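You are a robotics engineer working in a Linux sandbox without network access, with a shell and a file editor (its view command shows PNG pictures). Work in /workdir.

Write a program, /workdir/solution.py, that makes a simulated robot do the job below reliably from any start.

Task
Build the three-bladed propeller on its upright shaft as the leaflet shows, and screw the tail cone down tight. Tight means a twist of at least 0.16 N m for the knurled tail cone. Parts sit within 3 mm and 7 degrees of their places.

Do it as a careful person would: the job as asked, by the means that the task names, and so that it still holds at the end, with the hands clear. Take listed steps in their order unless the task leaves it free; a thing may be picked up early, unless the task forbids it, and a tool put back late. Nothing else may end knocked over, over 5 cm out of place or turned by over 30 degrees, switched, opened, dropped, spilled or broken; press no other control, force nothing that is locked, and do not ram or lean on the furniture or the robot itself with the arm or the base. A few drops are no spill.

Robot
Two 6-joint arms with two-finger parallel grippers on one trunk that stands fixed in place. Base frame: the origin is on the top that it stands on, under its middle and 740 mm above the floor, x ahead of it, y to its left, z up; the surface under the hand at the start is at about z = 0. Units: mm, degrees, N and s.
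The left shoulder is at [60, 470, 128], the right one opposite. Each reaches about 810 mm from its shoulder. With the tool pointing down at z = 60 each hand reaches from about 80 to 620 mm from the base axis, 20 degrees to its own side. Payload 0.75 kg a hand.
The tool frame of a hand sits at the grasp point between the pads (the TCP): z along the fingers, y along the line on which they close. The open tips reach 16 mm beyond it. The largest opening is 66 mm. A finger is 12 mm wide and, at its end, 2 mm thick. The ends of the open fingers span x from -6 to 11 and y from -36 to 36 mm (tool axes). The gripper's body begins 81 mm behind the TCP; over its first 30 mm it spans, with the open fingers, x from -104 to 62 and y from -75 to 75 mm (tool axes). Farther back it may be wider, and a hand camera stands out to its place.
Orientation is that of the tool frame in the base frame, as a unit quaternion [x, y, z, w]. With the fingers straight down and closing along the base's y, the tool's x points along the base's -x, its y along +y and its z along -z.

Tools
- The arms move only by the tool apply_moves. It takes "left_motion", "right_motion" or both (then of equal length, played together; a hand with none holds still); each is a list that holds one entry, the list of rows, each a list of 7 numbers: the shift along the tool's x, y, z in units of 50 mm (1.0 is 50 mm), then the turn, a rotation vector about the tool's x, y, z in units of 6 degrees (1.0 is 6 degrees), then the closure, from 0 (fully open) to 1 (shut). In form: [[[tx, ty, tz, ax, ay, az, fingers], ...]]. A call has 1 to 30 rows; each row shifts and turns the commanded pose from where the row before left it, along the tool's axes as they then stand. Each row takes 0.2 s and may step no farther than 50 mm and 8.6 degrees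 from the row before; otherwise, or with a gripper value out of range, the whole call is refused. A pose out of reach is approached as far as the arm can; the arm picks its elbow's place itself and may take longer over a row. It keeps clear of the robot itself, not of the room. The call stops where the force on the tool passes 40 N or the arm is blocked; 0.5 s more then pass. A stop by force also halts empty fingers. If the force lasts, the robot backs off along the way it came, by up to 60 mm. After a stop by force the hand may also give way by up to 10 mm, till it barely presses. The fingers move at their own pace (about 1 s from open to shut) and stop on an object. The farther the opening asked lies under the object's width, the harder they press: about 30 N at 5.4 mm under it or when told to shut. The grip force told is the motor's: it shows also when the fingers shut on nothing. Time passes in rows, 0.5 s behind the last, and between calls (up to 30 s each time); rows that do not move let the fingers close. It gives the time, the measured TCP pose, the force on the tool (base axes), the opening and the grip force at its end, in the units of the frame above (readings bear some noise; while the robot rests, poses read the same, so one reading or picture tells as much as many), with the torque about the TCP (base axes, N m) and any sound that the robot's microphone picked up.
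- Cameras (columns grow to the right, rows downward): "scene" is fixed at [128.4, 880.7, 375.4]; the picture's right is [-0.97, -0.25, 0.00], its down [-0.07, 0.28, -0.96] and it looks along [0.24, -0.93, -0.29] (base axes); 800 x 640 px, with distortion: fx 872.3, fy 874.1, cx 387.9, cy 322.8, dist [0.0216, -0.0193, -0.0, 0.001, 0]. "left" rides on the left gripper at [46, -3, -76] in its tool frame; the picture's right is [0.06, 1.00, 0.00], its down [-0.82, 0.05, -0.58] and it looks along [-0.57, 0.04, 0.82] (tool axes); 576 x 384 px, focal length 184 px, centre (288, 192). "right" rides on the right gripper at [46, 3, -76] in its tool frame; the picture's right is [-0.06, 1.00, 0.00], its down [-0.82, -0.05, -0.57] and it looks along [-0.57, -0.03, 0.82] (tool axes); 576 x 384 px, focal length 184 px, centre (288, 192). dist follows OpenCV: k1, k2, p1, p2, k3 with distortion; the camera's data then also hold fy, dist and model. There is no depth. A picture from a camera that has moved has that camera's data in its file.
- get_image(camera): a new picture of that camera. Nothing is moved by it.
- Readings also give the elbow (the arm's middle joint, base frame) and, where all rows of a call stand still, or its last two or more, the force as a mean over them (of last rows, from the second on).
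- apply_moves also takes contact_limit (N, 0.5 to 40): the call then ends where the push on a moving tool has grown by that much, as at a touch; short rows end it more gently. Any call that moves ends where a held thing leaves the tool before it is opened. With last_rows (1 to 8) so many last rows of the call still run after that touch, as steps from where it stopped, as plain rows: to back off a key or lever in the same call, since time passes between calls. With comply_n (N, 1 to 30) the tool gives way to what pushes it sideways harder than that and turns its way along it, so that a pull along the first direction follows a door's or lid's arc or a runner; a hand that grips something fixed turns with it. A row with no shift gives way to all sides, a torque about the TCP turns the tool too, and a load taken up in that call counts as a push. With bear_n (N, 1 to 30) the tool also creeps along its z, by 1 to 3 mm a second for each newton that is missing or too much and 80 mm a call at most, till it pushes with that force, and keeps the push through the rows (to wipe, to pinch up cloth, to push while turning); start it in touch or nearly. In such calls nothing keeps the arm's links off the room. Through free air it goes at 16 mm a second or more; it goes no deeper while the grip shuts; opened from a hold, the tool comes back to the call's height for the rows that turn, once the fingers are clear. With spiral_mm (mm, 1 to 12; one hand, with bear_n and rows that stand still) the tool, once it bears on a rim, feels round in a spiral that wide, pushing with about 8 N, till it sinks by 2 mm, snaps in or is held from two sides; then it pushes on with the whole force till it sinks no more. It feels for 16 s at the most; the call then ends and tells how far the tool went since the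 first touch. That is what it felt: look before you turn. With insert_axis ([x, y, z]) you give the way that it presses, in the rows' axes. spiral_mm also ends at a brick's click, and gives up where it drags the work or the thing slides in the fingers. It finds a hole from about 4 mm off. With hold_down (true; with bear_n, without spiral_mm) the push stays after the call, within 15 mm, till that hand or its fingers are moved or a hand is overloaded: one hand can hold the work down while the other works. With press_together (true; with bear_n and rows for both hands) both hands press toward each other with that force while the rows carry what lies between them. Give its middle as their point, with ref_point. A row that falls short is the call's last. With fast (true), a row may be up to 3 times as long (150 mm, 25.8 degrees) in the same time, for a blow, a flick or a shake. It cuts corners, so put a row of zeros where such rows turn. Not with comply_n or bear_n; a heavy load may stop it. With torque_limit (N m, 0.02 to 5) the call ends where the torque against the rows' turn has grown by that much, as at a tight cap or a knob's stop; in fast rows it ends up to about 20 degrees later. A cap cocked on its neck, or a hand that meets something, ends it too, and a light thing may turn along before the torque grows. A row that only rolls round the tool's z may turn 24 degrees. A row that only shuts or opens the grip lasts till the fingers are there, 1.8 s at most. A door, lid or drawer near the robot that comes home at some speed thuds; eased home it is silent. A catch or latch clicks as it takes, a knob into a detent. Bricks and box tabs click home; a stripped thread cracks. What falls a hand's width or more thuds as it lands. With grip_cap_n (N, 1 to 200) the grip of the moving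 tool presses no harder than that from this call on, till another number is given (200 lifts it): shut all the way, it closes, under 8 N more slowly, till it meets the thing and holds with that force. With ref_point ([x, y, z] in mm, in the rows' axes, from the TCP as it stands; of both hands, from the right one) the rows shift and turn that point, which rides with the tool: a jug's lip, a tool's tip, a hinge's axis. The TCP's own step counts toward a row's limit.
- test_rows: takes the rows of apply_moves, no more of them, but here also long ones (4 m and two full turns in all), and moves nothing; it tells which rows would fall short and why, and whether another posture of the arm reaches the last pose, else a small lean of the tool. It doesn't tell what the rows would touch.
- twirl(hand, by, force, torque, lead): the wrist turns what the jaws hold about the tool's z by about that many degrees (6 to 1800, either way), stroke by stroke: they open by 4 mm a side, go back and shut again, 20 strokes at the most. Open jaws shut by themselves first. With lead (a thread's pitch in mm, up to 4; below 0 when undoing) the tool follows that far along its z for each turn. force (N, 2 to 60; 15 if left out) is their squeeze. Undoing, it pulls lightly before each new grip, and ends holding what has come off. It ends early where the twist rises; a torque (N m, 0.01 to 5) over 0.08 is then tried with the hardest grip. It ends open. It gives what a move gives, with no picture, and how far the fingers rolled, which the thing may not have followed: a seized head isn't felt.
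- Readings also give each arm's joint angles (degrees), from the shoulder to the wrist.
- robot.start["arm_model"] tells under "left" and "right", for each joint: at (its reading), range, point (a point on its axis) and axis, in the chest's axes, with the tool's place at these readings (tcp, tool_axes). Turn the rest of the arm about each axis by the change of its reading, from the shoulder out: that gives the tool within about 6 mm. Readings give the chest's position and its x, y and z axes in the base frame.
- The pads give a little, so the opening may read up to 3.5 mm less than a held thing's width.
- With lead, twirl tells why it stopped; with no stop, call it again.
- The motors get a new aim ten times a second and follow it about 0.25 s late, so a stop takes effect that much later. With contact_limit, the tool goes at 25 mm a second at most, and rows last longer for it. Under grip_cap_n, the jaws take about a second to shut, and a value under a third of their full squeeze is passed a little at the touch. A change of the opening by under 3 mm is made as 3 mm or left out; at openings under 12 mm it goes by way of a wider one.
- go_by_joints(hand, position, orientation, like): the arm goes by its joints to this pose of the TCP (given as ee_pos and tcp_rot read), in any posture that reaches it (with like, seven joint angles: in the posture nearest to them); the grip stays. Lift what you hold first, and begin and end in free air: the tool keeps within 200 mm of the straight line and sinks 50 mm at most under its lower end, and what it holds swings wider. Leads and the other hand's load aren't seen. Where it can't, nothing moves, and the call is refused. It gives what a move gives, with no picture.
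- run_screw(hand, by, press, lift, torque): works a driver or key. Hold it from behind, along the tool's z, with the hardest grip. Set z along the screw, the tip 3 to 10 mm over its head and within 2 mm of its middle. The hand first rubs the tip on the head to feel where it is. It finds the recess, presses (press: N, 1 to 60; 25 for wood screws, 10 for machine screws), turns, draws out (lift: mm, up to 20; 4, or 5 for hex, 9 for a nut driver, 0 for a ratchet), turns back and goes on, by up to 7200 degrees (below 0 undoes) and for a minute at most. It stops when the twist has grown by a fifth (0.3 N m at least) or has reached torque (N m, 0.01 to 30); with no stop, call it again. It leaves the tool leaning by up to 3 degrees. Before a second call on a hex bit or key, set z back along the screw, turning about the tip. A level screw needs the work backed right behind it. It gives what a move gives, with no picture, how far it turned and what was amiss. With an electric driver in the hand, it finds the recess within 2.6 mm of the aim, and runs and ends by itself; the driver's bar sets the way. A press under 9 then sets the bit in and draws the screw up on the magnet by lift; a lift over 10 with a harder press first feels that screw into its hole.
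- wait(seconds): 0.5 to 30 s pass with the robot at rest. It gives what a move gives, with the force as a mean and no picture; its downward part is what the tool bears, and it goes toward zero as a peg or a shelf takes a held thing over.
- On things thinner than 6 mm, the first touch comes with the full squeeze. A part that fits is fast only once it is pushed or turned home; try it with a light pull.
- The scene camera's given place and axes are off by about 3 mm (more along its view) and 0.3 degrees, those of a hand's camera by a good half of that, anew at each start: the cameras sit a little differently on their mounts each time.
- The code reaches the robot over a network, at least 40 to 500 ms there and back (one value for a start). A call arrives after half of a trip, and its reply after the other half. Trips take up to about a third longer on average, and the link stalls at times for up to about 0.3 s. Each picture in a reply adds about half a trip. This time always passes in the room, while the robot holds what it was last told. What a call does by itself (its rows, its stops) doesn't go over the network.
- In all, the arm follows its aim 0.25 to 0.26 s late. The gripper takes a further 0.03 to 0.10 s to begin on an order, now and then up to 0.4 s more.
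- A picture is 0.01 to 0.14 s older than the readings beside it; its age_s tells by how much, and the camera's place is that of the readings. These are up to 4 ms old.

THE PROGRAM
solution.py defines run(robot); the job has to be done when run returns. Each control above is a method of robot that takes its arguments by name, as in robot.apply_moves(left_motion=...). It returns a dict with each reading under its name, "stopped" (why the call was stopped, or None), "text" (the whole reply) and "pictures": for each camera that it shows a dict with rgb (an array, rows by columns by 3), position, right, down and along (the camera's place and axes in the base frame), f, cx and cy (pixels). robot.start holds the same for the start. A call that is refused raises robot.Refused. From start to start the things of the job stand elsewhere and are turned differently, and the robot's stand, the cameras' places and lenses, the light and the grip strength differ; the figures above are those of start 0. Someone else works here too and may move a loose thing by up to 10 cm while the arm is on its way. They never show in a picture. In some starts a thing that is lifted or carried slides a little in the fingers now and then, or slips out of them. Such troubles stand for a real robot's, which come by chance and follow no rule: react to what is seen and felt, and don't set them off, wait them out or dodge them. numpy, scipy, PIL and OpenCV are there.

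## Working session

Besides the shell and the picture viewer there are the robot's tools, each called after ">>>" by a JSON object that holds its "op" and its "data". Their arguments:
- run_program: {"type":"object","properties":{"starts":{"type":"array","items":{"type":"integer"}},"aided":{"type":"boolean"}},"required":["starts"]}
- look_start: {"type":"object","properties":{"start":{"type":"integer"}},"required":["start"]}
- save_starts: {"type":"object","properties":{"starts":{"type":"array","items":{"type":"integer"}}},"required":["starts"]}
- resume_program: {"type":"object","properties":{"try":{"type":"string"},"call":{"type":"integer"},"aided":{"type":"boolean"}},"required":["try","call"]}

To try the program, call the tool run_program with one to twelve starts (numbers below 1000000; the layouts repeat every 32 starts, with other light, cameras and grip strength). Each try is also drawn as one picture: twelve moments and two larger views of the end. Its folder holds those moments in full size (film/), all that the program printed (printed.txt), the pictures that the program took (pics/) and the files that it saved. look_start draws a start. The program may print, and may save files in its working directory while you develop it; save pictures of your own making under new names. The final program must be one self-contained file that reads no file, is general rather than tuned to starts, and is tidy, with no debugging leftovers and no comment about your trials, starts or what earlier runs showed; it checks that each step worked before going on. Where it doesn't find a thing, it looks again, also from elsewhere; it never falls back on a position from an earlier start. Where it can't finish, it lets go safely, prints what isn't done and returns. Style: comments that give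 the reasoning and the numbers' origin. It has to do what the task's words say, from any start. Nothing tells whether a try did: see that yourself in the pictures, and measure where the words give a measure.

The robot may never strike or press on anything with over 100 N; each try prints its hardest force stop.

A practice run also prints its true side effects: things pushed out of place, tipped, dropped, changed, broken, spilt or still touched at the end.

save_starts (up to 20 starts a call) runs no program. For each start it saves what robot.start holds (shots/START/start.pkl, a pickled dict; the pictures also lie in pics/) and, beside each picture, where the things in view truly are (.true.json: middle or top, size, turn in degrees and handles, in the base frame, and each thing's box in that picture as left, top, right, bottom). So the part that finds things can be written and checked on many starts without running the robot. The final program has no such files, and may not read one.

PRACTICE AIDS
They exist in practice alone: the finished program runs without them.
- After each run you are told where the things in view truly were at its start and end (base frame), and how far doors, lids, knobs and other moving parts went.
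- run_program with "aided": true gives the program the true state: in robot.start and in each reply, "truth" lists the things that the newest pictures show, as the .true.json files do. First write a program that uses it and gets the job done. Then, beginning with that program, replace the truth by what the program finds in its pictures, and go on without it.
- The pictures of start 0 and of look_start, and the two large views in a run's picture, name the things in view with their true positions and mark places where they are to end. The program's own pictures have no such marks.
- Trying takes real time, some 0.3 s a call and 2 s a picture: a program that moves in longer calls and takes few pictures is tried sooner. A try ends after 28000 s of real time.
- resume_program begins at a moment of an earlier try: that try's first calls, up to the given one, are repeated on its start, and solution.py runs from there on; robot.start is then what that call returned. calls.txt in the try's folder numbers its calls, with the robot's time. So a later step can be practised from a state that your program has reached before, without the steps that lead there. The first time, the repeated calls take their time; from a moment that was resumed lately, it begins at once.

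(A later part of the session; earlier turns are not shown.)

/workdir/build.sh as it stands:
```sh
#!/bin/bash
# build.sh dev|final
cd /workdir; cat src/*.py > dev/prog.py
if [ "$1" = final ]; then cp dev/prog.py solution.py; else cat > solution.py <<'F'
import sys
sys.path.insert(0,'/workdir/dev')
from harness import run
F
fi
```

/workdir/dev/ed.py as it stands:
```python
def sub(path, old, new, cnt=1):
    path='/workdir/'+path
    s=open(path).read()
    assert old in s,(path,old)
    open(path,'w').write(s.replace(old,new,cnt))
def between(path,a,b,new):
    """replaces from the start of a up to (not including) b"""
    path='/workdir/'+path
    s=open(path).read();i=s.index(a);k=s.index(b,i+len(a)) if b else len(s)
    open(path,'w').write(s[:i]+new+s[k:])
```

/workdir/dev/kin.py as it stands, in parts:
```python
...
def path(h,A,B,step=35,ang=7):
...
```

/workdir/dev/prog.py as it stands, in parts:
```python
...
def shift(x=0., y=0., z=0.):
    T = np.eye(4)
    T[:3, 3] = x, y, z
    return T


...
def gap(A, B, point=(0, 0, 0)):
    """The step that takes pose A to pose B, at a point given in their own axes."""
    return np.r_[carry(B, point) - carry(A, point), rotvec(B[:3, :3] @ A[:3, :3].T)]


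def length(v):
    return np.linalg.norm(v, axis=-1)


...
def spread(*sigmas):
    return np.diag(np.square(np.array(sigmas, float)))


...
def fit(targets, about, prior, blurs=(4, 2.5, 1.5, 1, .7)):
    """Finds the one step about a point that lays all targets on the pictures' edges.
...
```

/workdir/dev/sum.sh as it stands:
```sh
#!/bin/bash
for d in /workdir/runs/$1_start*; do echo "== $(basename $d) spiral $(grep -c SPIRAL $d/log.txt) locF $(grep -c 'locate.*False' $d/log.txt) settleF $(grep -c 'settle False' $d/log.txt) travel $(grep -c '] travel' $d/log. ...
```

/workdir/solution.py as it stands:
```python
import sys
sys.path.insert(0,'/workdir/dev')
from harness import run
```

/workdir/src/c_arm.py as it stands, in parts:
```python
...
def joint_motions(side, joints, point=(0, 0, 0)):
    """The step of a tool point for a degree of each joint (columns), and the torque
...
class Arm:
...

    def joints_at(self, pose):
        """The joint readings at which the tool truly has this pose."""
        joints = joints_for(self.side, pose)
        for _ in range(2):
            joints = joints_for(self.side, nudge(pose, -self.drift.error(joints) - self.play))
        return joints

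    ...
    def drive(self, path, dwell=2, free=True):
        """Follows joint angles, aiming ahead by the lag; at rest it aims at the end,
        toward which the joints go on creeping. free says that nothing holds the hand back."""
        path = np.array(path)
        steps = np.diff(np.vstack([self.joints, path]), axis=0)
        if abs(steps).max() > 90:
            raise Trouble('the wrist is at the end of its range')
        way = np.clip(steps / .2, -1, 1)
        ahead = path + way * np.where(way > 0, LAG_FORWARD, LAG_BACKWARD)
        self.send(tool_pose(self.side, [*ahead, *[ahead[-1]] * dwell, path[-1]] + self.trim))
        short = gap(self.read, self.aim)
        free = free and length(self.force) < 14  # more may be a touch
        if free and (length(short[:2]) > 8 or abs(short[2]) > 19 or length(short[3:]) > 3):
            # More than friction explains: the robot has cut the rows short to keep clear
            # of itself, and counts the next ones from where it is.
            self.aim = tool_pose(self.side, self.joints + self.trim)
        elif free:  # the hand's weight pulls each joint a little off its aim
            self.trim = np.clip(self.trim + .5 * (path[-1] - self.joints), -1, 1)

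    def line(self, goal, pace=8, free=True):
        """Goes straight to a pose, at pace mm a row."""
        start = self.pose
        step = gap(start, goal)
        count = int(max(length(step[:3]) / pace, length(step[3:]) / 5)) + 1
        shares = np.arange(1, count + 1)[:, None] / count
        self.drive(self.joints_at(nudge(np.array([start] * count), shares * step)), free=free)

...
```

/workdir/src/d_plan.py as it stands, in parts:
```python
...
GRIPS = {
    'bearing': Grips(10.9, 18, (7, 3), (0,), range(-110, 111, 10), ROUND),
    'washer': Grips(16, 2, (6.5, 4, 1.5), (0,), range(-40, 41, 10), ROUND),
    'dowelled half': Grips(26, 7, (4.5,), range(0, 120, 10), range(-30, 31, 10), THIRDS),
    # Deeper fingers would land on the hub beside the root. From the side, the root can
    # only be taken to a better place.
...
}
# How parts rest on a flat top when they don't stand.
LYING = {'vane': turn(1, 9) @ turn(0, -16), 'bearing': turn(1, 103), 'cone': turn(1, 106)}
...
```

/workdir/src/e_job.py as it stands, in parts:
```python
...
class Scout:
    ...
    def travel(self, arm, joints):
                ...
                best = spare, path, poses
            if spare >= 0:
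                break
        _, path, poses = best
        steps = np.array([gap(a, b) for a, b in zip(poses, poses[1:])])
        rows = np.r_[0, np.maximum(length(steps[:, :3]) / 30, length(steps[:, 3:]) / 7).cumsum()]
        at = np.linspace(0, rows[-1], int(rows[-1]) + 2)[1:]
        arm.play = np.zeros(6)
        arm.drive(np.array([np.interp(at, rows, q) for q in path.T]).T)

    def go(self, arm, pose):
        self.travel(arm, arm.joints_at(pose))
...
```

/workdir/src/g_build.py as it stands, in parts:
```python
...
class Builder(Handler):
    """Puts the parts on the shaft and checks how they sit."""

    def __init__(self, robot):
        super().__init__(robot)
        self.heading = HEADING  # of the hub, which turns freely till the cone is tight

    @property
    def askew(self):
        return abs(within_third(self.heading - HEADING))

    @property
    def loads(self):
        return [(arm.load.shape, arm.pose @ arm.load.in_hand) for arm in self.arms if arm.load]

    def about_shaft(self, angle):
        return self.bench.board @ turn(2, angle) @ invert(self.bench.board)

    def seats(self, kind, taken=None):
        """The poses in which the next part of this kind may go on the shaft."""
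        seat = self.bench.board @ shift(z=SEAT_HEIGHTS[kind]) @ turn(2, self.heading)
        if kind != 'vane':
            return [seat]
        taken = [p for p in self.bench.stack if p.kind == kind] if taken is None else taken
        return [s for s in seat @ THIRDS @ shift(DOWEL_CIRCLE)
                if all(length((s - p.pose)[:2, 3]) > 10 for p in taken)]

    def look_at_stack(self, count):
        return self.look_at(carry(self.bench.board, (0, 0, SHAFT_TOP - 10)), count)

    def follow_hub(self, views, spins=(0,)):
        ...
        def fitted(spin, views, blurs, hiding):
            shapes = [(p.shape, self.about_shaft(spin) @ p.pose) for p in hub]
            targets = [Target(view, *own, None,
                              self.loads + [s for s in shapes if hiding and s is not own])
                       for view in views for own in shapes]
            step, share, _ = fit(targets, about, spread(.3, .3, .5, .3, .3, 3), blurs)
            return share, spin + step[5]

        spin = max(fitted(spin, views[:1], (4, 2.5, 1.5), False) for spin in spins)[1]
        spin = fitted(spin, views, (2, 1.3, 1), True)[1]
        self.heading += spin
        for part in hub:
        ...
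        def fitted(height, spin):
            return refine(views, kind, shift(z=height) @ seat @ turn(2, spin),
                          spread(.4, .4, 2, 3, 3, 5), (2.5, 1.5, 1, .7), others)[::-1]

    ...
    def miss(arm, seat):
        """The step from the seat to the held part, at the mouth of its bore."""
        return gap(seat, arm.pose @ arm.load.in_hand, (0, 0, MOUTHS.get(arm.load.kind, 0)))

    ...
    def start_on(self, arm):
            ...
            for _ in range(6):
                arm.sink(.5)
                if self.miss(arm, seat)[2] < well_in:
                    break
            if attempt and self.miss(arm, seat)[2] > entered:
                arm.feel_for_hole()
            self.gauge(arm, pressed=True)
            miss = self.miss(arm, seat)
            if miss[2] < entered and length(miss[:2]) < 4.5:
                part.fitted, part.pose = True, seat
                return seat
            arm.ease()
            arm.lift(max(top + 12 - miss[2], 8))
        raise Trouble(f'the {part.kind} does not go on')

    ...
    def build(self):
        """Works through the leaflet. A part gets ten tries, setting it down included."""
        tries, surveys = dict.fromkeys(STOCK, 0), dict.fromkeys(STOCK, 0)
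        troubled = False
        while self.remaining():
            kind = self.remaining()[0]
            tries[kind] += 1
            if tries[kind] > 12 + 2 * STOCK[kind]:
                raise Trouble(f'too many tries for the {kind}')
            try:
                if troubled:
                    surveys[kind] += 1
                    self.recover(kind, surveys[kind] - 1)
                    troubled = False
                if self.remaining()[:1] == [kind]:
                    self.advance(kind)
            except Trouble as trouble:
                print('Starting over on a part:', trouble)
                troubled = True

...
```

```bash
cd /workdir && mkdir -p bak/c8a && cp src/*.py bak/c8a/ && cd dev && python - <<'F'
from ed import *
sub('src/g_build.py','''            step, share, _ = fit(targets, about, spread(.3, .3, .5, .3, .3, 3), blurs)
            return share, spin + step[5]

        spin = max(fitted(spin, views[:1], (4, 2.5, 1.5), False) for spin in spins)[1]
        spin = fitted(spin, views, (2, 1.3, 1), True)[1]
''','''            step, share, information = fit(targets, about, spread(.3, .3, .5, .3, .3, 3), blurs)
            return share, spin + step[5], information[5, 5]

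        spin = max(fitted(spin, views[:1], (4, 2.5, 1.5), False) for spin in spins)[1]
        _, spin, information = fitted(spin, views, (2, 1.3, 1), True)
        if information < 2.5:  # the bare dowelled half gives 4, a hub behind a blade 1
            return 0
''')
sub('src/g_build.py','''            if miss[2] < entered and length(miss[:2]) < 4.5:
''','''            if miss[2] < entered and length(miss[:2]) < 7:  # the hub may turn along with a vane
''')
sub('src/d_plan.py','''# How parts rest on a flat''','''GRIPS['vane'].costs += GRIPS['vane'].poses[:, 0, 0] > 0  # the blade would hide the hub
# How parts rest on a flat''')
between('src/c_arm.py','''    @property
    def resting(self):''','''    def joints_at(''','''    @property
    def push(self):
        """The force against the waist's swing and against the shoulder's way down. Friction
        reads as up to 30 N along the arm's reach, but as only 3 and 6 N in these."""
        ways = joint_motions(self.side, self.joints)[0][:3, :2].T
        return -ways @ self.force / length(ways)

    @property
    def resting(self):
        return self.push[1] > 9

    @property
    def touching(self):
        return (abs(self.push) > (5, 9)).any() or length(self.force) > 31

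''')
sub('src/c_arm.py','''        free = free and length(self.force) < 14  # more may be a touch
''','''        free = free and not self.touching
''')
sub('src/c_arm.py','''    def line(self, goal''','''    def catch_up(self):
        """With each push, the pose from which the robot counts its rows strays a little from
        the aim kept here. Over several long moves that shows, while friction evens out."""
        if not self.touching:
            self.aim = shift(*-.25 * gap(self.read, self.aim)[:3]) @ self.aim

    def line(self, goal''')
sub('src/e_job.py','''for q in path.T]).T)
''','''for q in path.T]).T)
        arm.catch_up()
''')
F
cat ed.py; sed -n '/def push/,/def joints_at/p' ../src/c_arm.py; cd .. && ./build.sh dev
```

```text
def sub(path, old, new, cnt=1):
    path='/workdir/'+path
    s=open(path).read()
    assert old in s,(path,old)
    open(path,'w').write(s.replace(old,new,cnt))
def between(path,a,b,new):
    """replaces from the start of a up to (not including) b"""
    path='/workdir/'+path
    s=open(path).read();i=s.index(a);k=s.index(b,i+len(a)) if b else len(s)
    open(path,'w').write(s[:i]+new+s[k:])
    def push(self):
        """The force against the waist's swing and against the shoulder's way down. Friction
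        reads as up to 30 N along the arm's reach, but as only 3 and 6 N in these."""
        ways = joint_motions(self.side, self.joints)[0][:3, :2].T
        return -ways @ self.force / length(ways)

    @property
    def resting(self):
        return self.push[1] > 9

    @property
    def touching(self):
        return (abs(self.push) > (5, 9)).any() or length(self.force) > 31

    def joints_at(self, pose):
```

```bash
cd /workdir && awk 'length>96 {print FILENAME": "FNR": "length}' src/*.py; awk 'length>92' src/*.py | wc -l; for f in src/*.py; do tail -c 3 $f | xxd | head -1; done
```

```text
src/b_vision.py: 65: 97
src/b_vision.py: 296: 99
src/b_vision.py: 298: 99
src/c_arm.py: 361: 97
src/d_bench.py: 116: 100
src/d_bench.py: 131: 97
src/d_plan.py: 183: 97
src/e_job.py: 53: 97
src/e_job.py: 175: 98
src/e_job.py: 242: 97
src/f_work.py: 96: 98
src/g_build.py: 113: 98
src/g_build.py: 241: 99
68bash: xxd: command not found
bash: xxd: command not found
bash: xxd: command not found
bash: xxd: command not found
bash: xxd: command not found
bash: xxd: command not found
bash: xxd: command not found
bash: xxd: command not found
```

```bash
cd /workdir/dev && python - <<'F'
from ed import *
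sub('src/g_build.py','''        """Works through the leaflet. A part gets ten tries, setting it down included."""''','''        """Works through the leaflet. Setting a part down counts as one of its tries."""''')
F
cd .. && ./build.sh final && python -c "import solution" && wc solution.py
```

```text
  2295  14158 112199 solution.py
```

>>> {"op": "run_program", "data": {"starts": [75,77]}}

```text
start 75: the program ran to its end; ended at 900 s after 538 calls; force stops 0; side effects: none; picture: runs/032_start75/film.png
truly, at the start (base frame, mm): flanged stern bearing middle [197.0, 42.0, 26.0], turned -96.0 degrees; red thrust washer middle [220.0, 130.0, 22.0], turned -90.0 degrees; dowelled hub half middle [308.0, 81.0, 27.0], turned -90.0 degrees; propeller vane middle [243.0, -259.0, 18.0], turned -6.0 degrees; propeller vane middle [394.0, 179.0, 18.0], turned 53.0 degrees; propeller vane middle [398.0, -244.0, 18.0], turned -108.0 degrees; toothed hub half middle [370.0, -59.0, 22.0], turned 90.0 degrees; knurled tail cone middle [379.0, 56.0, 26.0], turned -163.0 degrees; blue shaft block middle [270.0, -75.0, 64.0], turned -90.0 degrees; propeller board middle [295.0, -75.0, 18.0], turned -90.0 degrees; propeller leaflet middle [561.0, 0.0, 133.0], turned -88.0 degrees; yellow duster middle [278.0, 406.0, 13.0], its own corners [[166.0, 330.0, 1.0], [383.0, 336.0, 1.0], [379.0, 491.0, 1.0], [178.0, 490.0, 1.0]], 40% lying open
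truly, at the end (base frame, mm): flanged stern bearing middle [270.0, -74.0, 52.0], turned -115.0 degrees; red thrust washer middle [271.0, -75.0, 68.0], turned -118.0 degrees; dowelled hub half middle [270.0, -75.0, 81.0], turned -91.0 degrees; propeller vane middle [311.0, -51.0, 85.0], turned 29.0 degrees; propeller vane middle [270.0, -122.0, 85.0], turned -91.0 degrees; propeller vane middle [230.0, -50.0, 85.0], turned 148.0 degrees; toothed hub half middle [271.0, -74.0, 92.0], turned 150.0 degrees; knurled tail cone middle [270.0, -75.0, 122.0], turned 11.0 degrees; yellow duster middle [278.0, 406.0, 13.0], its own corners [[166.0, 330.0, 1.0], [383.0, 336.0, 1.0], [379.0, 491.0, 1.0], [178.0, 490.0, 1.0]], 40% lying open; propeller board middle [295.0, -75.0, 18.0], turned -90.0 degrees; blue shaft block middle [270.0, -75.0, 64.0], turned -90.0 degrees; propeller leaflet middle [561.0, 0.0, 133.0], turned -88.0 degrees
The propeller is built and its tail cone is tight.

start 77: the program ran to its end; ended at 766 s after 516 calls; force stops 0; side effects: none; picture: runs/032_start77/film.png
truly, at the start (base frame, mm): flanged stern bearing middle [304.0, 338.0, 26.0], turned -63.0 degrees; red thrust washer middle [270.0, 280.0, 22.0], turned -90.0 degrees; dowelled hub half middle [430.0, 166.0, 23.0], turned 6.0 degrees; propeller vane middle [221.0, 104.0, 16.0], turned -96.0 degrees; propeller vane middle [332.0, -132.0, 18.0], turned 83.0 degrees; propeller vane middle [431.0, 63.0, 18.0], turned 177.0 degrees; toothed hub half middle [443.0, 294.0, 22.0], turned -161.0 degrees; knurled tail cone middle [377.0, 308.0, 26.0], turned 90.0 degrees; yellow duster middle [329.0, 556.0, 13.0], its own corners [[216.0, 480.0, 1.0],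 [433.0, 486.0, 1.0], [429.0, 641.0, 1.0], [228.0, 640.0, 1.0]], 40% lying open; blue shaft block middle [320.0, 75.0, 64.0], turned -90.0 degrees; propeller leaflet middle [611.0, 86.0, 133.0], turned -94.0 degrees; propeller board middle [345.0, 75.0, 18.0], turned -90.0 degrees
truly, at the end (base frame, mm): flanged stern bearing middle [320.0, 74.0, 52.0], turned -84.0 degrees; dowelled hub half middle [320.0, 74.0, 81.0], turned 31.0 degrees; propeller vane middle [321.0, 27.0, 85.0], turned -90.0 degrees; propeller vane middle [361.0, 98.0, 85.0], turned 30.0 degrees; propeller vane middle [279.0, 97.0, 85.0], turned 151.0 degrees; toothed hub half middle [320.0, 74.0, 92.0], turned 150.0 degrees; knurled tail cone middle [320.0, 74.0, 122.0], turned -116.0 degrees; yellow duster middle [329.0, 556.0, 13.0], its own corners [[216.0, 480.0, 1.0], [433.0, 486.0, 1.0], [429.0, 641.0, 1.0], [228.0, 640.0, 1.0]], 40% lying open; propeller leaflet middle [611.0, 86.0, 133.0], turned -94.0 degrees; blue shaft block middle [320.0, 74.0, 64.0], turned -90.0 degrees; propeller board middle [345.0, 75.0, 18.0], turned -90.0 degrees
The propeller is built and its tail cone is tight.
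```

```bash
cd /workdir && cp solution.py bak/solution_032.py && ./build.sh dev
```

```text
(no output)
```

>>> {"op": "run_program", "data": {"starts": [78,79,80,81,82,83,84,85,86,87,88,89]}}

```text
start 78: the program ran to its end; ended at 1109 s after 580 calls; force stops 0; side effects: none; picture: runs/033_start78/film.png
truly, at the start (base frame, mm): flanged stern bearing middle [342.0, -24.0, 26.0], turned 75.0 degrees; red thrust washer middle [270.0, 280.0, 22.0], turned -90.0 degrees; dowelled hub half middle [454.0, -14.0, 23.0], turned 38.0 degrees; propeller vane middle [298.0, -107.0, 18.0], turned 168.0 degrees; propeller vane middle [376.0, -200.0, 16.0], turned -167.0 degrees; propeller vane middle [452.0, 160.0, 15.0], turned -177.0 degrees; toothed hub half middle [461.0, 82.0, 22.0], turned -96.0 degrees; knurled tail cone middle [440.0, 250.0, 26.0], turned -86.0 degrees; blue shaft block middle [320.0, 75.0, 64.0], turned -90.0 degrees; propeller board middle [345.0, 75.0, 18.0], turned -90.0 degrees; propeller leaflet middle [616.0, 183.0, 133.0], turned -89.0 degrees
truly, at the end (base frame, mm): flanged stern bearing middle [321.0, 74.0, 52.0], turned 77.0 degrees; dowelled hub half middle [321.0, 74.0, 81.0], turned 30.0 degrees; propeller vane middle [362.0, 97.0, 85.0], turned 30.0 degrees; propeller vane middle [322.0, 26.0, 85.0], turned -89.0 degrees; propeller vane middle [280.0, 97.0, 85.0], turned 151.0 degrees; toothed hub half middle [322.0, 74.0, 92.0], turned -90.0 degrees; knurled tail cone middle [321.0, 74.0, 122.0], turned -98.0 degrees; yellow duster middle [329.0, 556.0, 13.0], its own corners [[216.0, 480.0, 1.0], [433.0, 486.0, 1.0], [429.0, 641.0, 1.0], [228.0, 640.0, 1.0]], 40% lying open; propeller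 leaflet middle [616.0, 183.0, 133.0], turned -89.0 degrees; blue shaft block middle [321.0, 74.0, 64.0], turned -90.0 degrees; propeller board middle [346.0, 74.0, 18.0], turned -90.0 degrees
BUILT

start 79: the program ran to its end; ended at 972 s after 524 calls; force stops 0; side effects: none; picture: runs/033_start79/film.png
truly, at the start (base frame, mm): flanged stern bearing middle [228.0, 231.0, 26.0], turned -29.0 degrees; red thrust washer middle [270.0, 180.0, 22.0], turned -90.0 degrees; dowelled hub half middle [436.0, -39.0, 23.0], turned 54.0 degrees; propeller vane middle [191.0, -243.0, 6.0], turned 107.0 degrees; propeller vane middle [343.0, -197.0, 30.0], turned -90.0 degrees; propeller vane middle [440.0, 48.0, 18.0], turned 154.0 degrees; toothed hub half middle [478.0, 197.0, 18.0], turned -7.0 degrees; knurled tail cone middle [418.0, 131.0, 26.0], turned 98.0 degrees; blue shaft block middle [320.0, -25.0, 64.0], turned -90.0 degrees; propeller board middle [345.0, -25.0, 18.0], turned -90.0 degrees; yellow duster middle [329.0, 456.0, 13.0], its own corners [[216.0, 380.0, 1.0], [433.0, 386.0, 1.0], [429.0, 541.0, 1.0], [228.0, 540.0, 1.0]], 40% lying open; propeller leaflet middle [621.0, -33.0, 133.0], turned -91.0 degrees
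truly, at the end (base frame, mm): flanged stern bearing middle [320.0, -26.0, 52.0], turned -42.0 degrees; dowelled hub half middle [320.0, -26.0, 81.0], turned 31.0 degrees; propeller vane middle [360.0, -2.0, 85.0], turned 31.0 degrees; propeller vane middle [321.0, -73.0, 85.0], turned -89.0 degrees; propeller vane middle [279.0, -3.0, 85.0], turned 151.0 degrees; toothed hub half middle [320.0, -26.0, 92.0], turned -89.0 degrees; knurled tail cone middle [320.0, -26.0, 122.0], turned -154.0 degrees; yellow duster middle [329.0, 456.0, 13.0], its own corners [[216.0, 380.0, 1.0], [433.0, 386.0, 1.0], [429.0, 541.0, 1.0], [228.0, 540.0, 1.0]], 40% lying open; propeller leaflet middle [621.0, -33.0, 133.0], turned -91.0 degrees; blue shaft block middle [320.0, -26.0, 64.0], turned -90.0 degrees; propeller board middle [345.0, -25.0, 18.0], turned -90.0 degrees
BUILT

start 80: the program ran to its end; ended at 927 s after 609 calls; force stops 0; side effects: none; picture: runs/033_start80/film.png
truly, at the start (base frame, mm): flanged stern bearing middle [264.0, 223.0, 26.0], turned -171.0 degrees; red thrust washer middle [270.0, 280.0, 22.0], turned -90.0 degrees; dowelled hub half middle [424.0, 141.0, 23.0], turned 115.0 degrees; propeller vane middle [173.0, 65.0, 6.0], turned 75.0 degrees; propeller vane middle [316.0, -198.0, 16.0], turned -170.0 degrees; propeller vane middle [441.0, -15.0, 18.0], turned -36.0 degrees; toothed hub half middle [382.0, 300.0, 22.0], turned -157.0 degrees; knurled tail cone middle [484.0, 236.0, 16.0], turned -160.0 degrees; blue shaft block middle [320.0, 75.0, 64.0], turned -90.0 degrees; propeller board middle [345.0, 75.0, 18.0], turned -90.0 degrees; yellow duster middle [328.0, 556.0, 13.0], its own corners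 [[216.0, 480.0, 1.0], [433.0, 486.0, 1.0], [429.0, 641.0, 1.0], [228.0, 640.0, 1.0]], 40% lying open; propeller leaflet middle [626.0, 86.0, 133.0], turned -89.0 degrees
truly, at the end (base frame, mm): flanged stern bearing middle [321.0, 74.0, 52.0], turned 179.0 degrees; red thrust washer middle [321.0, 74.0, 68.0], turned -101.0 degrees; dowelled hub half middle [321.0, 74.0, 81.0], turned 149.0 degrees; propeller vane middle [280.0, 98.0, 85.0], turned 150.0 degrees; propeller vane middle [362.0, 97.0, 85.0], turned 29.0 degrees; propeller vane middle [320.0, 27.0, 85.0], turned -92.0 degrees; toothed hub half middle [321.0, 74.0, 92.0], turned 149.0 degrees; knurled tail cone middle [321.0, 74.0, 122.0], turned -88.0 degrees; yellow duster middle [328.0, 556.0, 13.0], its own corners [[216.0, 480.0, 1.0], [433.0, 486.0, 1.0], [429.0, 641.0, 1.0], [228.0, 640.0, 1.0]], 40% lying open; propeller leaflet middle [626.0, 86.0, 133.0], turned -89.0 degrees; blue shaft block middle [321.0, 74.0, 64.0], turned -90.0 degrees; propeller board middle [345.0, 74.0, 18.0], turned -90.0 degrees
Starting over on a part: stopped in row 7 (right hand): the held thing left the tool
Starting over on a part: stopped in row 6 (right hand): the held thing left the tool
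BUILT

start 81: the program ran to its end; ended at 872 s after 539 calls; force stops 0; side effects: none; picture: runs/033_start81/film.png
truly, at the start (base frame, mm): flanged stern bearing middle [342.0, 275.0, 26.0], turned 98.0 degrees; red thrust washer middle [270.0, 230.0, 22.0], turned -90.0 degrees; dowelled hub half middle [435.0, 105.0, 23.0], turned 81.0 degrees; propeller vane middle [264.0, -189.0, 18.0], turned -104.0 degrees; propeller vane middle [423.0, -241.0, 16.0], turned -28.0 degrees; propeller vane middle [450.0, -146.0, 17.0], turned 2.0 degrees; toothed hub half middle [408.0, 234.0, 22.0], turned 7.0 degrees; knurled tail cone middle [454.0, -33.0, 26.0], turned -45.0 degrees; blue shaft block middle [320.0, 25.0, 64.0], turned -90.0 degrees; propeller board middle [345.0, 25.0, 18.0], turned -90.0 degrees; propeller leaflet middle [621.0, 33.0, 133.0], turned -93.0 degrees; yellow duster middle [328.0, 506.0, 13.0], its own corners [[216.0, 430.0, 1.0], [433.0, 436.0, 1.0], [429.0, 591.0, 1.0], [228.0, 590.0, 1.0]], 40% lying open
truly, at the end (base frame, mm): flanged stern bearing middle [320.0, 25.0, 52.0], turned 66.0 degrees; dowelled hub half middle [320.0, 25.0, 81.0], turned 31.0 degrees; propeller vane middle [320.0, -22.0, 85.0], turned -90.0 degrees; propeller vane middle [361.0, 49.0, 85.0], turned 30.0 degrees; propeller vane middle [279.0, 48.0, 85.0], turned 151.0 degrees; toothed hub half middle [320.0, 25.0, 92.0], turned 30.0 degrees; knurled tail cone middle [320.0, 25.0, 122.0], turned 117.0 degrees; yellow duster middle [328.0, 506.0, 13.0], its own corners [[216.0, 430.0, 1.0], [433.0, 436.0, 1.0], [429.0, 591.0, 1.0], [228.0, 590.0, 1.0]], 40% lying open; propeller leaflet middle [621.0, 33.0, 133.0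], turned -93.0 degrees; red tape gun middle [344.0, 779.0, 29.0], turned 10.0 degrees; blue shaft block middle [320.0, 25.0, 64.0], turned -90.0 degrees; propeller board middle [345.0, 25.0, 18.0], turned -90.0 degrees
BUILT

start 82: the program ran to its end; ended at 961 s after 576 calls; force stops 0; side effects: none; picture: runs/033_start82/film.png
truly, at the start (base frame, mm): flanged stern bearing middle [188.0, 186.0, 14.0], turned -80.0 degrees; red thrust washer middle [270.0, 180.0, 22.0], turned -90.0 degrees; dowelled hub half middle [460.0, 7.0, 23.0], turned 103.0 degrees; propeller vane middle [183.0, -64.0, 6.0], turned -128.0 degrees; propeller vane middle [313.0, -219.0, 18.0], turned 131.0 degrees; propeller vane middle [457.0, -225.0, 18.0], turned 113.0 degrees; toothed hub half middle [402.0, 101.0, 22.0], turned 174.0 degrees; knurled tail cone middle [455.0, -120.0, 26.0], turned -18.0 degrees; blue shaft block middle [320.0, -25.0, 64.0], turned -90.0 degrees; propeller board middle [345.0, -25.0, 18.0], turned -90.0 degrees; propeller leaflet middle [613.0, -28.0, 133.0], turned -91.0 degrees; yellow duster middle [329.0, 456.0, 13.0], its own corners [[216.0, 380.0, 1.0], [433.0, 386.0, 1.0], [429.0, 541.0, 1.0], [228.0, 540.0, 1.0]], 40% lying open
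truly, at the end (base frame, mm): flanged stern bearing middle [322.0, -28.0, 52.0], turned 68.0 degrees; dowelled hub half middle [322.0, -27.0, 81.0], turned 29.0 degrees; propeller vane middle [321.0, -74.0, 85.0], turned -91.0 degrees; propeller vane middle [281.0, -3.0, 85.0], turned 149.0 degrees; propeller vane middle [363.0, -4.0, 85.0], turned 29.0 degrees; toothed hub half middle [322.0, -27.0, 92.0], turned 150.0 degrees; knurled tail cone middle [322.0, -28.0, 122.0], turned 65.0 degrees; yellow duster middle [329.0, 456.0, 13.0], its own corners [[216.0, 380.0, 1.0], [433.0, 386.0, 1.0], [429.0, 541.0, 1.0], [228.0, 540.0, 1.0]], 40% lying open; propeller leaflet middle [613.0, -28.0, 133.0], turned -91.0 degrees; blue shaft block middle [322.0, -28.0, 64.0], turned -92.0 degrees; propeller board middle [345.0, -26.0, 18.0], turned -90.0 degrees
BUILT

start 83: the program ran to its end; ended at 1600 s after 881 calls; force stops 1, the hardest at 40 N; side effects: none; picture: runs/033_start83/film.png
truly, at the start (base frame, mm): flanged stern bearing middle [232.0, 88.0, 26.0], turned 175.0 degrees; red thrust washer middle [270.0, 180.0, 22.0], turned -90.0 degrees; dowelled hub half middle [442.0, -107.0, 23.0], turned 165.0 degrees; propeller vane middle [170.0, -15.0, 6.0], turned 123.0 degrees; propeller vane middle [347.0, -219.0, 18.0], turned -64.0 degrees; propeller vane middle [460.0, -242.0, 17.0], turned 28.0 degrees; toothed hub half middle [442.0, 192.0, 22.0], turned 80.0 degrees; knurled tail cone middle [443.0, -2.0, 26.0], turned 67.0 degrees; blue shaft block middle [320.0, -25.0, 64.0], turned -90.0 degrees; propeller board middle [345.0, -25.0, 18.0], turned -90.0 degrees; propeller leaflet middle [619.0, -10.0, 133.0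], turned -89.0 degrees; yellow duster middle [329.0, 456.0, 13.0], its own corners [[216.0, 380.0, 1.0], [433.0, 386.0, 1.0], [429.0, 541.0, 1.0], [228.0, 540.0, 1.0]], 40% lying open
truly, at the end (base frame, mm): flanged stern bearing middle [323.0, -30.0, 52.0], turned 179.0 degrees; dowelled hub half middle [322.0, -29.0, 81.0], turned 148.0 degrees; propeller vane middle [283.0, -4.0, 85.0], turned 148.0 degrees; propeller vane middle [320.0, -76.0, 85.0], turned -92.0 degrees; propeller vane middle [364.0, -7.0, 85.0], turned 28.0 degrees; toothed hub half middle [322.0, -29.0, 92.0], turned 148.0 degrees; knurled tail cone middle [323.0, -29.0, 123.0], turned -60.0 degrees; yellow duster middle [329.0, 456.0, 13.0], its own corners [[216.0, 380.0, 1.0], [433.0, 386.0, 1.0], [429.0, 541.0, 1.0], [228.0, 540.0, 1.0]], 40% lying open; red tape gun middle [344.0, 729.0, 29.0], turned 10.0 degrees; blue shaft block middle [323.0, -29.0, 64.0], turned -94.0 degrees; propeller board middle [345.0, -25.0, 18.0], turned -90.0 degrees
Starting over on a part: stopped in row 7 (left hand): the held thing left the tool
Starting over on a part: stopped in row 3 (left hand): the force on the tool passed its limit at 40 N (the readings are from after the stop)
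Starting over on a part: the cone is not on the shaft
Starting over on a part: a part has come off the stack
Starting over on a part: the vane is not where it was
Starting over on a part: the vane is not where it was
Starting over on a part: the dowelled half is not where it was
Starting over on a part: no dowelled half is to be seen
ENOUGH

start 84: the program ran to its end; ended at 1243 s after 689 calls; force stops 0; side effects: none; picture: runs/033_start84/film.png
truly, at the start (base frame, mm): flanged stern bearing middle [270.0, 105.0, 26.0], turned -90.0 degrees; red thrust washer middle [270.0, 180.0, 22.0], turned -90.0 degrees; dowelled hub half middle [431.0, -33.0, 23.0], turned 158.0 degrees; propeller vane middle [171.0, -32.0, 6.0], turned 106.0 degrees; propeller vane middle [342.0, -230.0, 18.0], turned 167.0 degrees; propeller vane middle [463.0, 75.0, 16.0], turned -8.0 degrees; toothed hub half middle [399.0, 199.0, 22.0], turned -1.0 degrees; knurled tail cone middle [503.0, 159.0, 14.0], turned 8.0 degrees; blue shaft block middle [320.0, -25.0, 64.0], turned -90.0 degrees; propeller board middle [345.0, -25.0, 18.0], turned -90.0 degrees; propeller leaflet middle [621.0, -61.0, 133.0], turned -92.0 degrees; yellow duster middle [328.0, 456.0, 13.0], its own corners [[216.0, 380.0, 1.0], [433.0, 386.0, 1.0], [429.0, 541.0, 1.0], [228.0, 540.0, 1.0]], 40% lying open
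truly, at the end (base frame, mm): flanged stern bearing middle [320.0, -25.0, 52.0], turned -84.0 degrees; dowelled hub half middle [320.0, -25.0, 81.0], turned 149.0 degrees; propeller vane middle [361.0, -2.0, 85.0], turned 29.0 degrees; propeller vane middle [280.0, -1.0, 85.0], turned 149.0 degrees; propeller vane middle [320.0, -72.0, 85.0], turned -91.0 degrees; toothed hub half middle [320.0, -25.0, 92.0], turned 29.0 degrees; knurled tail cone middle [320.0, -25.0, 122.0], turned 104.0 degrees; propeller leaflet middle [621.0, -61.0, 133.0], turned -92.0 degrees; blue shaft block middle [320.0, -25.0, 64.0], turned -90.0 degrees; propeller board middle [345.0, -25.0, 18.0], turned -90.0 degrees
Starting over on a part: stopped in row 9 (right hand): the held thing left the tool
Starting over on a part: stopped in row 6 (right hand): the held thing left the tool
BUILT

start 85: the program ran to its end; ended at 1122 s after 680 calls; force stops 0; side effects: none; picture: runs/033_start85/film.png
truly, at the start (base frame, mm): flanged stern bearing middle [362.0, 210.0, 20.0], turned -71.0 degrees; red thrust washer middle [220.0, 130.0, 22.0], turned -90.0 degrees; dowelled hub half middle [435.0, 2.0, 18.0], turned -11.0 degrees; propeller vane middle [123.0, -147.0, 6.0], turned -59.0 degrees; propeller vane middle [293.0, -247.0, 30.0], turned -90.0 degrees; propeller vane middle [410.0, -117.0, 16.0], turned -145.0 degrees; toothed hub half middle [372.0, 102.0, 22.0], turned 164.0 degrees; knurled tail cone middle [444.0, 94.0, 14.0], turned 101.0 degrees; blue shaft block middle [270.0, -75.0, 64.0], turned -90.0 degrees; propeller board middle [295.0, -75.0, 18.0], turned -90.0 degrees; propeller leaflet middle [575.0, -75.0, 133.0], turned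 -90.0 degrees; yellow duster middle [279.0, 406.0, 13.0], its own corners [[166.0, 330.0, 1.0], [383.0, 336.0, 1.0], [379.0, 491.0, 1.0], [178.0, 490.0, 1.0]], 40% lying open
truly, at the end (base frame, mm): flanged stern bearing middle [270.0, -75.0, 52.0], turned 177.0 degrees; red thrust washer middle [270.0, -76.0, 68.0], turned 1.0 degrees; dowelled hub half middle [270.0, -75.0, 81.0], turned -89.0 degrees; propeller vane middle [310.0, -52.0, 85.0], turned 30.0 degrees; propeller vane middle [271.0, -122.0, 85.0], turned -89.0 degrees; propeller vane middle [229.0, -52.0, 85.0], turned 151.0 degrees; toothed hub half middle [270.0, -75.0, 92.0], turned 150.0 degrees; knurled tail cone middle [270.0, -76.0, 122.0], turned 140.0 degrees; yellow duster middle [279.0, 406.0, 13.0], its own corners [[166.0, 330.0, 1.0], [383.0, 336.0, 1.0], [379.0, 491.0, 1.0], [178.0, 490.0, 1.0]], 40% lying open; red tape gun middle [294.0, 679.0, 29.0], turned 10.0 degrees; propeller leaflet middle [575.0, -75.0, 133.0], turned -90.0 degrees; blue shaft block middle [270.0, -76.0, 64.0], turned -90.0 degrees; propeller board middle [295.0, -75.0, 18.0], turned -90.0 degrees
Starting over on a part: stopped in row 9 (right hand): the held thing left the tool
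Starting over on a part: stopped in row 9 (right hand): the held thing left the tool
BUILT

start 86: the program ran to its end; ended at 1035 s after 653 calls; force stops 0; side effects: none; picture: runs/033_start86/film.png
truly, at the start (base frame, mm): flanged stern bearing middle [301.0, 204.0, 26.0], turned -157.0 degrees; red thrust washer middle [270.0, 280.0, 22.0], turned -90.0 degrees; dowelled hub half middle [479.0, 291.0, 20.0], turned 27.0 degrees; propeller vane middle [214.0, -164.0, 13.0], turned 11.0 degrees; propeller vane middle [343.0, -97.0, 30.0], turned -90.0 degrees; propeller vane middle [467.0, 24.0, 15.0], turned -12.0 degrees; toothed hub half middle [360.0, 290.0, 22.0], turned -90.0 degrees; knurled tail cone middle [512.0, 174.0, 14.0], turned 2.0 degrees; yellow duster middle [329.0, 556.0, 13.0], its own corners [[216.0, 480.0, 1.0], [433.0, 486.0, 1.0], [429.0, 641.0, 1.0], [228.0, 640.0, 1.0]], 40% lying open; blue shaft block middle [320.0, 75.0, 64.0], turned -90.0 degrees; propeller board middle [345.0, 75.0, 18.0], turned -90.0 degrees; propeller leaflet middle [625.0, 44.0, 133.0], turned -90.0 degrees
truly, at the end (base frame, mm): flanged stern bearing middle [320.0, 76.0, 52.0], turned -169.0 degrees; dowelled hub half middle [320.0, 76.0, 81.0], turned 30.0 degrees; propeller vane middle [320.0, 29.0, 85.0], turned -90.0 degrees; propeller vane middle [279.0, 100.0, 85.0], turned 149.0 degrees; propeller vane middle [360.0, 99.0, 85.0], turned 29.0 degrees; toothed hub half middle [319.0, 76.0, 92.0], turned -90.0 degrees; knurled tail cone middle [319.0, 76.0, 122.0], turned 82.0 degrees; yellow duster middle [329.0, 556.0, 13.0], its own corners [[216.0, 480.0, 1.0], [433.0, 486.0, 1.0], [429.0, 641.0, 1.0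], [228.0, 640.0, 1.0]], 40% lying open; blue shaft block middle [319.0, 76.0, 64.0], turned -90.0 degrees; propeller board middle [345.0, 76.0, 18.0], turned -90.0 degrees; propeller leaflet middle [625.0, 44.0, 133.0], turned -90.0 degrees
Starting over on a part: stopped in row 5 (left hand): the held thing left the tool
BUILT

start 87: the program ran to its end; ended at 1390 s after 890 calls; force stops 0; side effects: none; picture: runs/033_start87/film.png
truly, at the start (base frame, mm): flanged stern bearing middle [296.0, 157.0, 26.0], turned 73.0 degrees; red thrust washer middle [270.0, 230.0, 22.0], turned -90.0 degrees; dowelled hub half middle [436.0, 24.0, 23.0], turned -121.0 degrees; propeller vane middle [204.0, -156.0, 9.0], turned 88.0 degrees; propeller vane middle [343.0, -147.0, 30.0], turned -90.0 degrees; propeller vane middle [416.0, -185.0, 18.0], turned -109.0 degrees; toothed hub half middle [447.0, 249.0, 22.0], turned -176.0 degrees; knurled tail cone middle [451.0, -38.0, 26.0], turned 50.0 degrees; blue shaft block middle [320.0, 25.0, 64.0], turned -90.0 degrees; propeller board middle [345.0, 25.0, 18.0], turned -90.0 degrees; propeller leaflet middle [612.0, 61.0, 133.0], turned -91.0 degrees; yellow duster middle [328.0, 506.0, 13.0], its own corners [[216.0, 430.0, 1.0], [433.0, 436.0, 1.0], [429.0, 591.0, 1.0], [228.0, 590.0, 1.0]], 40% lying open
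truly, at the end (base frame, mm): propeller vane middle [282.0, 49.0, 85.0], turned 148.0 degrees; propeller vane middle [320.0, -23.0, 85.0], turned -92.0 degrees; propeller vane middle [364.0, 45.0, 85.0], turned 27.0 degrees; toothed hub half middle [322.0, 24.0, 92.0], turned 148.0 degrees; knurled tail cone middle [322.0, 24.0, 122.0], turned 25.0 degrees; yellow duster middle [328.0, 506.0, 13.0], its own corners [[216.0, 430.0, 1.0], [433.0, 436.0, 1.0], [429.0, 591.0, 1.0], [228.0, 590.0, 1.0]], 40% lying open; propeller leaflet middle [612.0, 61.0, 133.0], turned -91.0 degrees; red tape gun middle [344.0, 779.0, 29.0], turned 10.0 degrees; blue shaft block middle [322.0, 24.0, 64.0], turned -90.0 degrees
Starting over on a part: a part has come off the stack
BUILT

start 88: the program ran to its end; ended at 1087 s after 555 calls; force stops 0; side effects: none; picture: runs/033_start88/film.png
truly, at the start (base frame, mm): flanged stern bearing middle [276.0, 130.0, 26.0], turned 73.0 degrees; red thrust washer middle [270.0, 230.0, 22.0], turned -90.0 degrees; dowelled hub half middle [360.0, 155.0, 29.0], turned -90.0 degrees; propeller vane middle [250.0, -143.0, 18.0], turned -48.0 degrees; propeller vane middle [343.0, -147.0, 30.0], turned -90.0 degrees; propeller vane middle [415.0, 48.0, 18.0], turned 96.0 degrees; toothed hub half middle [437.0, 221.0, 22.0], turned -37.0 degrees; knurled tail cone middle [454.0, 137.0, 26.0], turned 165.0 degrees; blue shaft block middle [320.0, 25.0, 64.0], turned -90.0 degrees; propeller board middle [345.0, 25.0, 18.0], turned -90.0 degrees; propeller leaflet middle [616.0, 14.0, 133.0], turned -91.0 degrees; yellow duster middle [328.0, 506.0, 13.0], its own corners [[216.0, 430.0, 1.0], [433.0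, 436.0, 1.0], [429.0, 591.0, 1.0], [228.0, 590.0, 1.0]], 40% lying open
truly, at the end (base frame, mm): dowelled hub half middle [321.0, 24.0, 81.0], turned -91.0 degrees; propeller vane middle [280.0, 48.0, 85.0], turned 149.0 degrees; propeller vane middle [320.0, -23.0, 85.0], turned -90.0 degrees; propeller vane middle [361.0, 47.0, 85.0], turned 29.0 degrees; toothed hub half middle [321.0, 24.0, 92.0], turned -90.0 degrees; knurled tail cone middle [320.0, 24.0, 122.0], turned 168.0 degrees; yellow duster middle [328.0, 506.0, 13.0], its own corners [[216.0, 430.0, 1.0], [433.0, 436.0, 1.0], [429.0, 591.0, 1.0], [228.0, 590.0, 1.0]], 40% lying open; red tape gun middle [344.0, 779.0, 29.0], turned 10.0 degrees; blue shaft block middle [320.0, 24.0, 64.0], turned -90.0 degrees; propeller leaflet middle [616.0, 14.0, 133.0], turned -91.0 degrees; propeller board middle [345.0, 25.0, 18.0], turned -90.0 degrees
BUILT

start 89: the program ran to its end; ended at 1079 s after 654 calls; force stops 0; side effects: none; picture: runs/033_start89/film.png
truly, at the start (base frame, mm): flanged stern bearing middle [300.0, 210.0, 20.0], turned 112.0 degrees; red thrust washer middle [220.0, 130.0, 22.0], turned -90.0 degrees; dowelled hub half middle [371.0, -10.0, 23.0], turned 84.0 degrees; propeller vane middle [162.0, -337.0, 12.0], turned 141.0 degrees; propeller vane middle [274.0, -192.0, 18.0], turned 168.0 degrees; propeller vane middle [391.0, -296.0, 18.0], turned 137.0 degrees; toothed hub half middle [349.0, 135.0, 22.0], turned -92.0 degrees; knurled tail cone middle [450.0, 122.0, 14.0], turned 19.0 degrees; blue shaft block middle [270.0, -75.0, 64.0], turned -90.0 degrees; propeller board middle [295.0, -75.0, 18.0], turned -90.0 degrees;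 propeller leaflet middle [565.0, -74.0, 133.0], turned -89.0 degrees; yellow duster middle [278.0, 406.0, 13.0], its own corners [[166.0, 330.0, 1.0], [383.0, 336.0, 1.0], [379.0, 491.0, 1.0], [178.0, 490.0, 1.0]], 40% lying open
truly, at the end (base frame, mm): flanged stern bearing middle [271.0, -73.0, 52.0], turned -11.0 degrees; dowelled hub half middle [271.0, -73.0, 81.0], turned 30.0 degrees; propeller vane middle [311.0, -50.0, 85.0], turned 30.0 degrees; propeller vane middle [271.0, -120.0, 85.0], turned -91.0 degrees; propeller vane middle [230.0, -50.0, 85.0], turned 150.0 degrees; toothed hub half middle [271.0, -73.0, 92.0], turned -89.0 degrees; knurled tail cone middle [271.0, -74.0, 122.0], turned -124.0 degrees; propeller leaflet middle [565.0, -74.0, 133.0], turned -89.0 degrees; propeller board middle [295.0, -74.0, 18.0], turned -90.0 degrees; blue shaft block middle [271.0, -74.0, 64.0], turned -90.0 degrees
Starting over on a part: the fingers missed the vane
BUILT
```

```bash
cd /workdir; dev/sum.sh 033 | cut -c1-150
```

```text
== 033_start78 spiral 0 locF 0 settleF 7 travel 0 setdown 1 wall 2136 cpu 67
[569 1087s] snug 0.329 roll -145.9
== 033_start79 spiral 0 locF 0 settleF 9 travel 0 setdown 1 wall 1779 cpu 69
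[512 948s] snug 0.333 roll -148.9
== 033_start80 spiral 0 locF 0 settleF 4 travel 1 setdown 1 wall 1885 cpu 86
[261 366s] STOP stopped in row 7 (right hand): the held thing left the tool; the commanded pose is now the measured one []
[261 366s] TROUBLE stopped in row 7 (right hand): the held thing left the tool
[314 449s] STOP stopped in row 6 (right hand): the held thing left the tool; the commanded pose is now the measured one []
[314 449s] TROUBLE stopped in row 6 (right hand): the held thing left the tool
[598 908s] snug 0.344 roll -149.5
== 033_start81 spiral 0 locF 0 settleF 5 travel 0 setdown 1 wall 1776 cpu 76
[528 854s] snug 0.335 roll -144.7
== 033_start82 spiral 0 locF 0 settleF 3 travel 0 setdown 1 wall 1829 cpu 80
[564 938s] snug 0.321 roll -149.6
== 033_start83 spiral 0 locF 0 settleF 9 travel 3 setdown 1 wall 2838 cpu 189
[321 553s] STOP stopped in row 7 (left hand): the held thing left the tool; the commanded pose is now the measured one []
[321 553s] TROUBLE stopped in row 7 (left hand): the held thing left the tool
[526 904s] STOP stopped in row 3 (left hand): the force on the tool passed its limit at 40 N (the readings are from after the stop
[526 904s] TROUBLE stopped in row 3 (left hand): the force on the tool passed its limit at 40 N (the readings are from after the s
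[528 908s] PUT ASIDE
[658 1149s] TROUBLE the cone is not on the shaft
[694 1149s] RETAKE toothed half
[722 1241s] TROUBLE a part has come off the stack
[761 1336s] TROUBLE the vane is not where it was
[801 1336s] TROUBLE the vane is not where it was
[844 1429s] TROUBLE the dowelled half is not where it was
[878 1429s] TROUBLE no dowelled half is to be seen
== 033_start84 spiral 0 locF 0 settleF 6 travel 0 setdown 2 wall 2212 cpu 108
[245 420s] STOP stopped in row 9 (right hand): the held thing left the tool; the commanded pose is now the measured one []
[245 420s] TROUBLE stopped in row 9 (right hand): the held thing left the tool
[479 847s] STOP stopped in row 6 (right hand): the held thing left the tool; the commanded pose is now the measured one []
[479 847s] TROUBLE stopped in row 6 (right hand): the held thing left the tool
[677 1219s] snug 0.351 roll -142.0
== 033_start85 spiral 0 locF 0 settleF 0 travel 2 setdown 2 wall 2210 cpu 105
[209 357s] STOP stopped in row 9 (right hand): the held thing left the tool; the commanded pose is now the measured one []
[209 357s] TROUBLE stopped in row 9 (right hand): the held thing left the tool
[346 562s] STOP stopped in row 9 (right hand): the held thing left the tool; the commanded pose is now the measured one []
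[346 562s] TROUBLE stopped in row 9 (right hand): the held thing left the tool
[668 1100s] snug 0.397 roll -150.9
== 033_start86 spiral 0 locF 1 settleF 5 travel 0 setdown 2 wall 2006 cpu 85
[386 593s] STOP stopped in row 5 (left hand): the held thing left the tool; the commanded pose is now the measured one []
[386 593s] TROUBLE stopped in row 5 (left hand): the held thing left the tool
[642 1017s] snug 0.391 roll -147.9
== 033_start87 spiral 3 locF 0 settleF 22 travel 1 setdown 2 wall 2895 cpu 107
[381 565s] STOP stopped in row 3 (right hand): it sank and bears again, or is held from two sides; the commanded pose is now the m
[434 641s] TROUBLE a part has come off the stack
[555 840s] STOP stopped in row 3 (right hand): it sank and bears again, or is held from two sides; the commanded pose is now the m
[879 1373s] snug 0.329 roll -139.7
== 033_start88 spiral 0 locF 0 settleF 6 travel 0 setdown 1 wall 1993 cpu 71
[544 1065s] snug 0.365 roll -148.2
== 033_start89 spiral 0 locF 1 settleF 2 travel 0 setdown 3 wall 2016 cpu 120
[233 377s] TROUBLE the fingers missed the vane
[642 1057s] snug 0.323 roll -143.7
```

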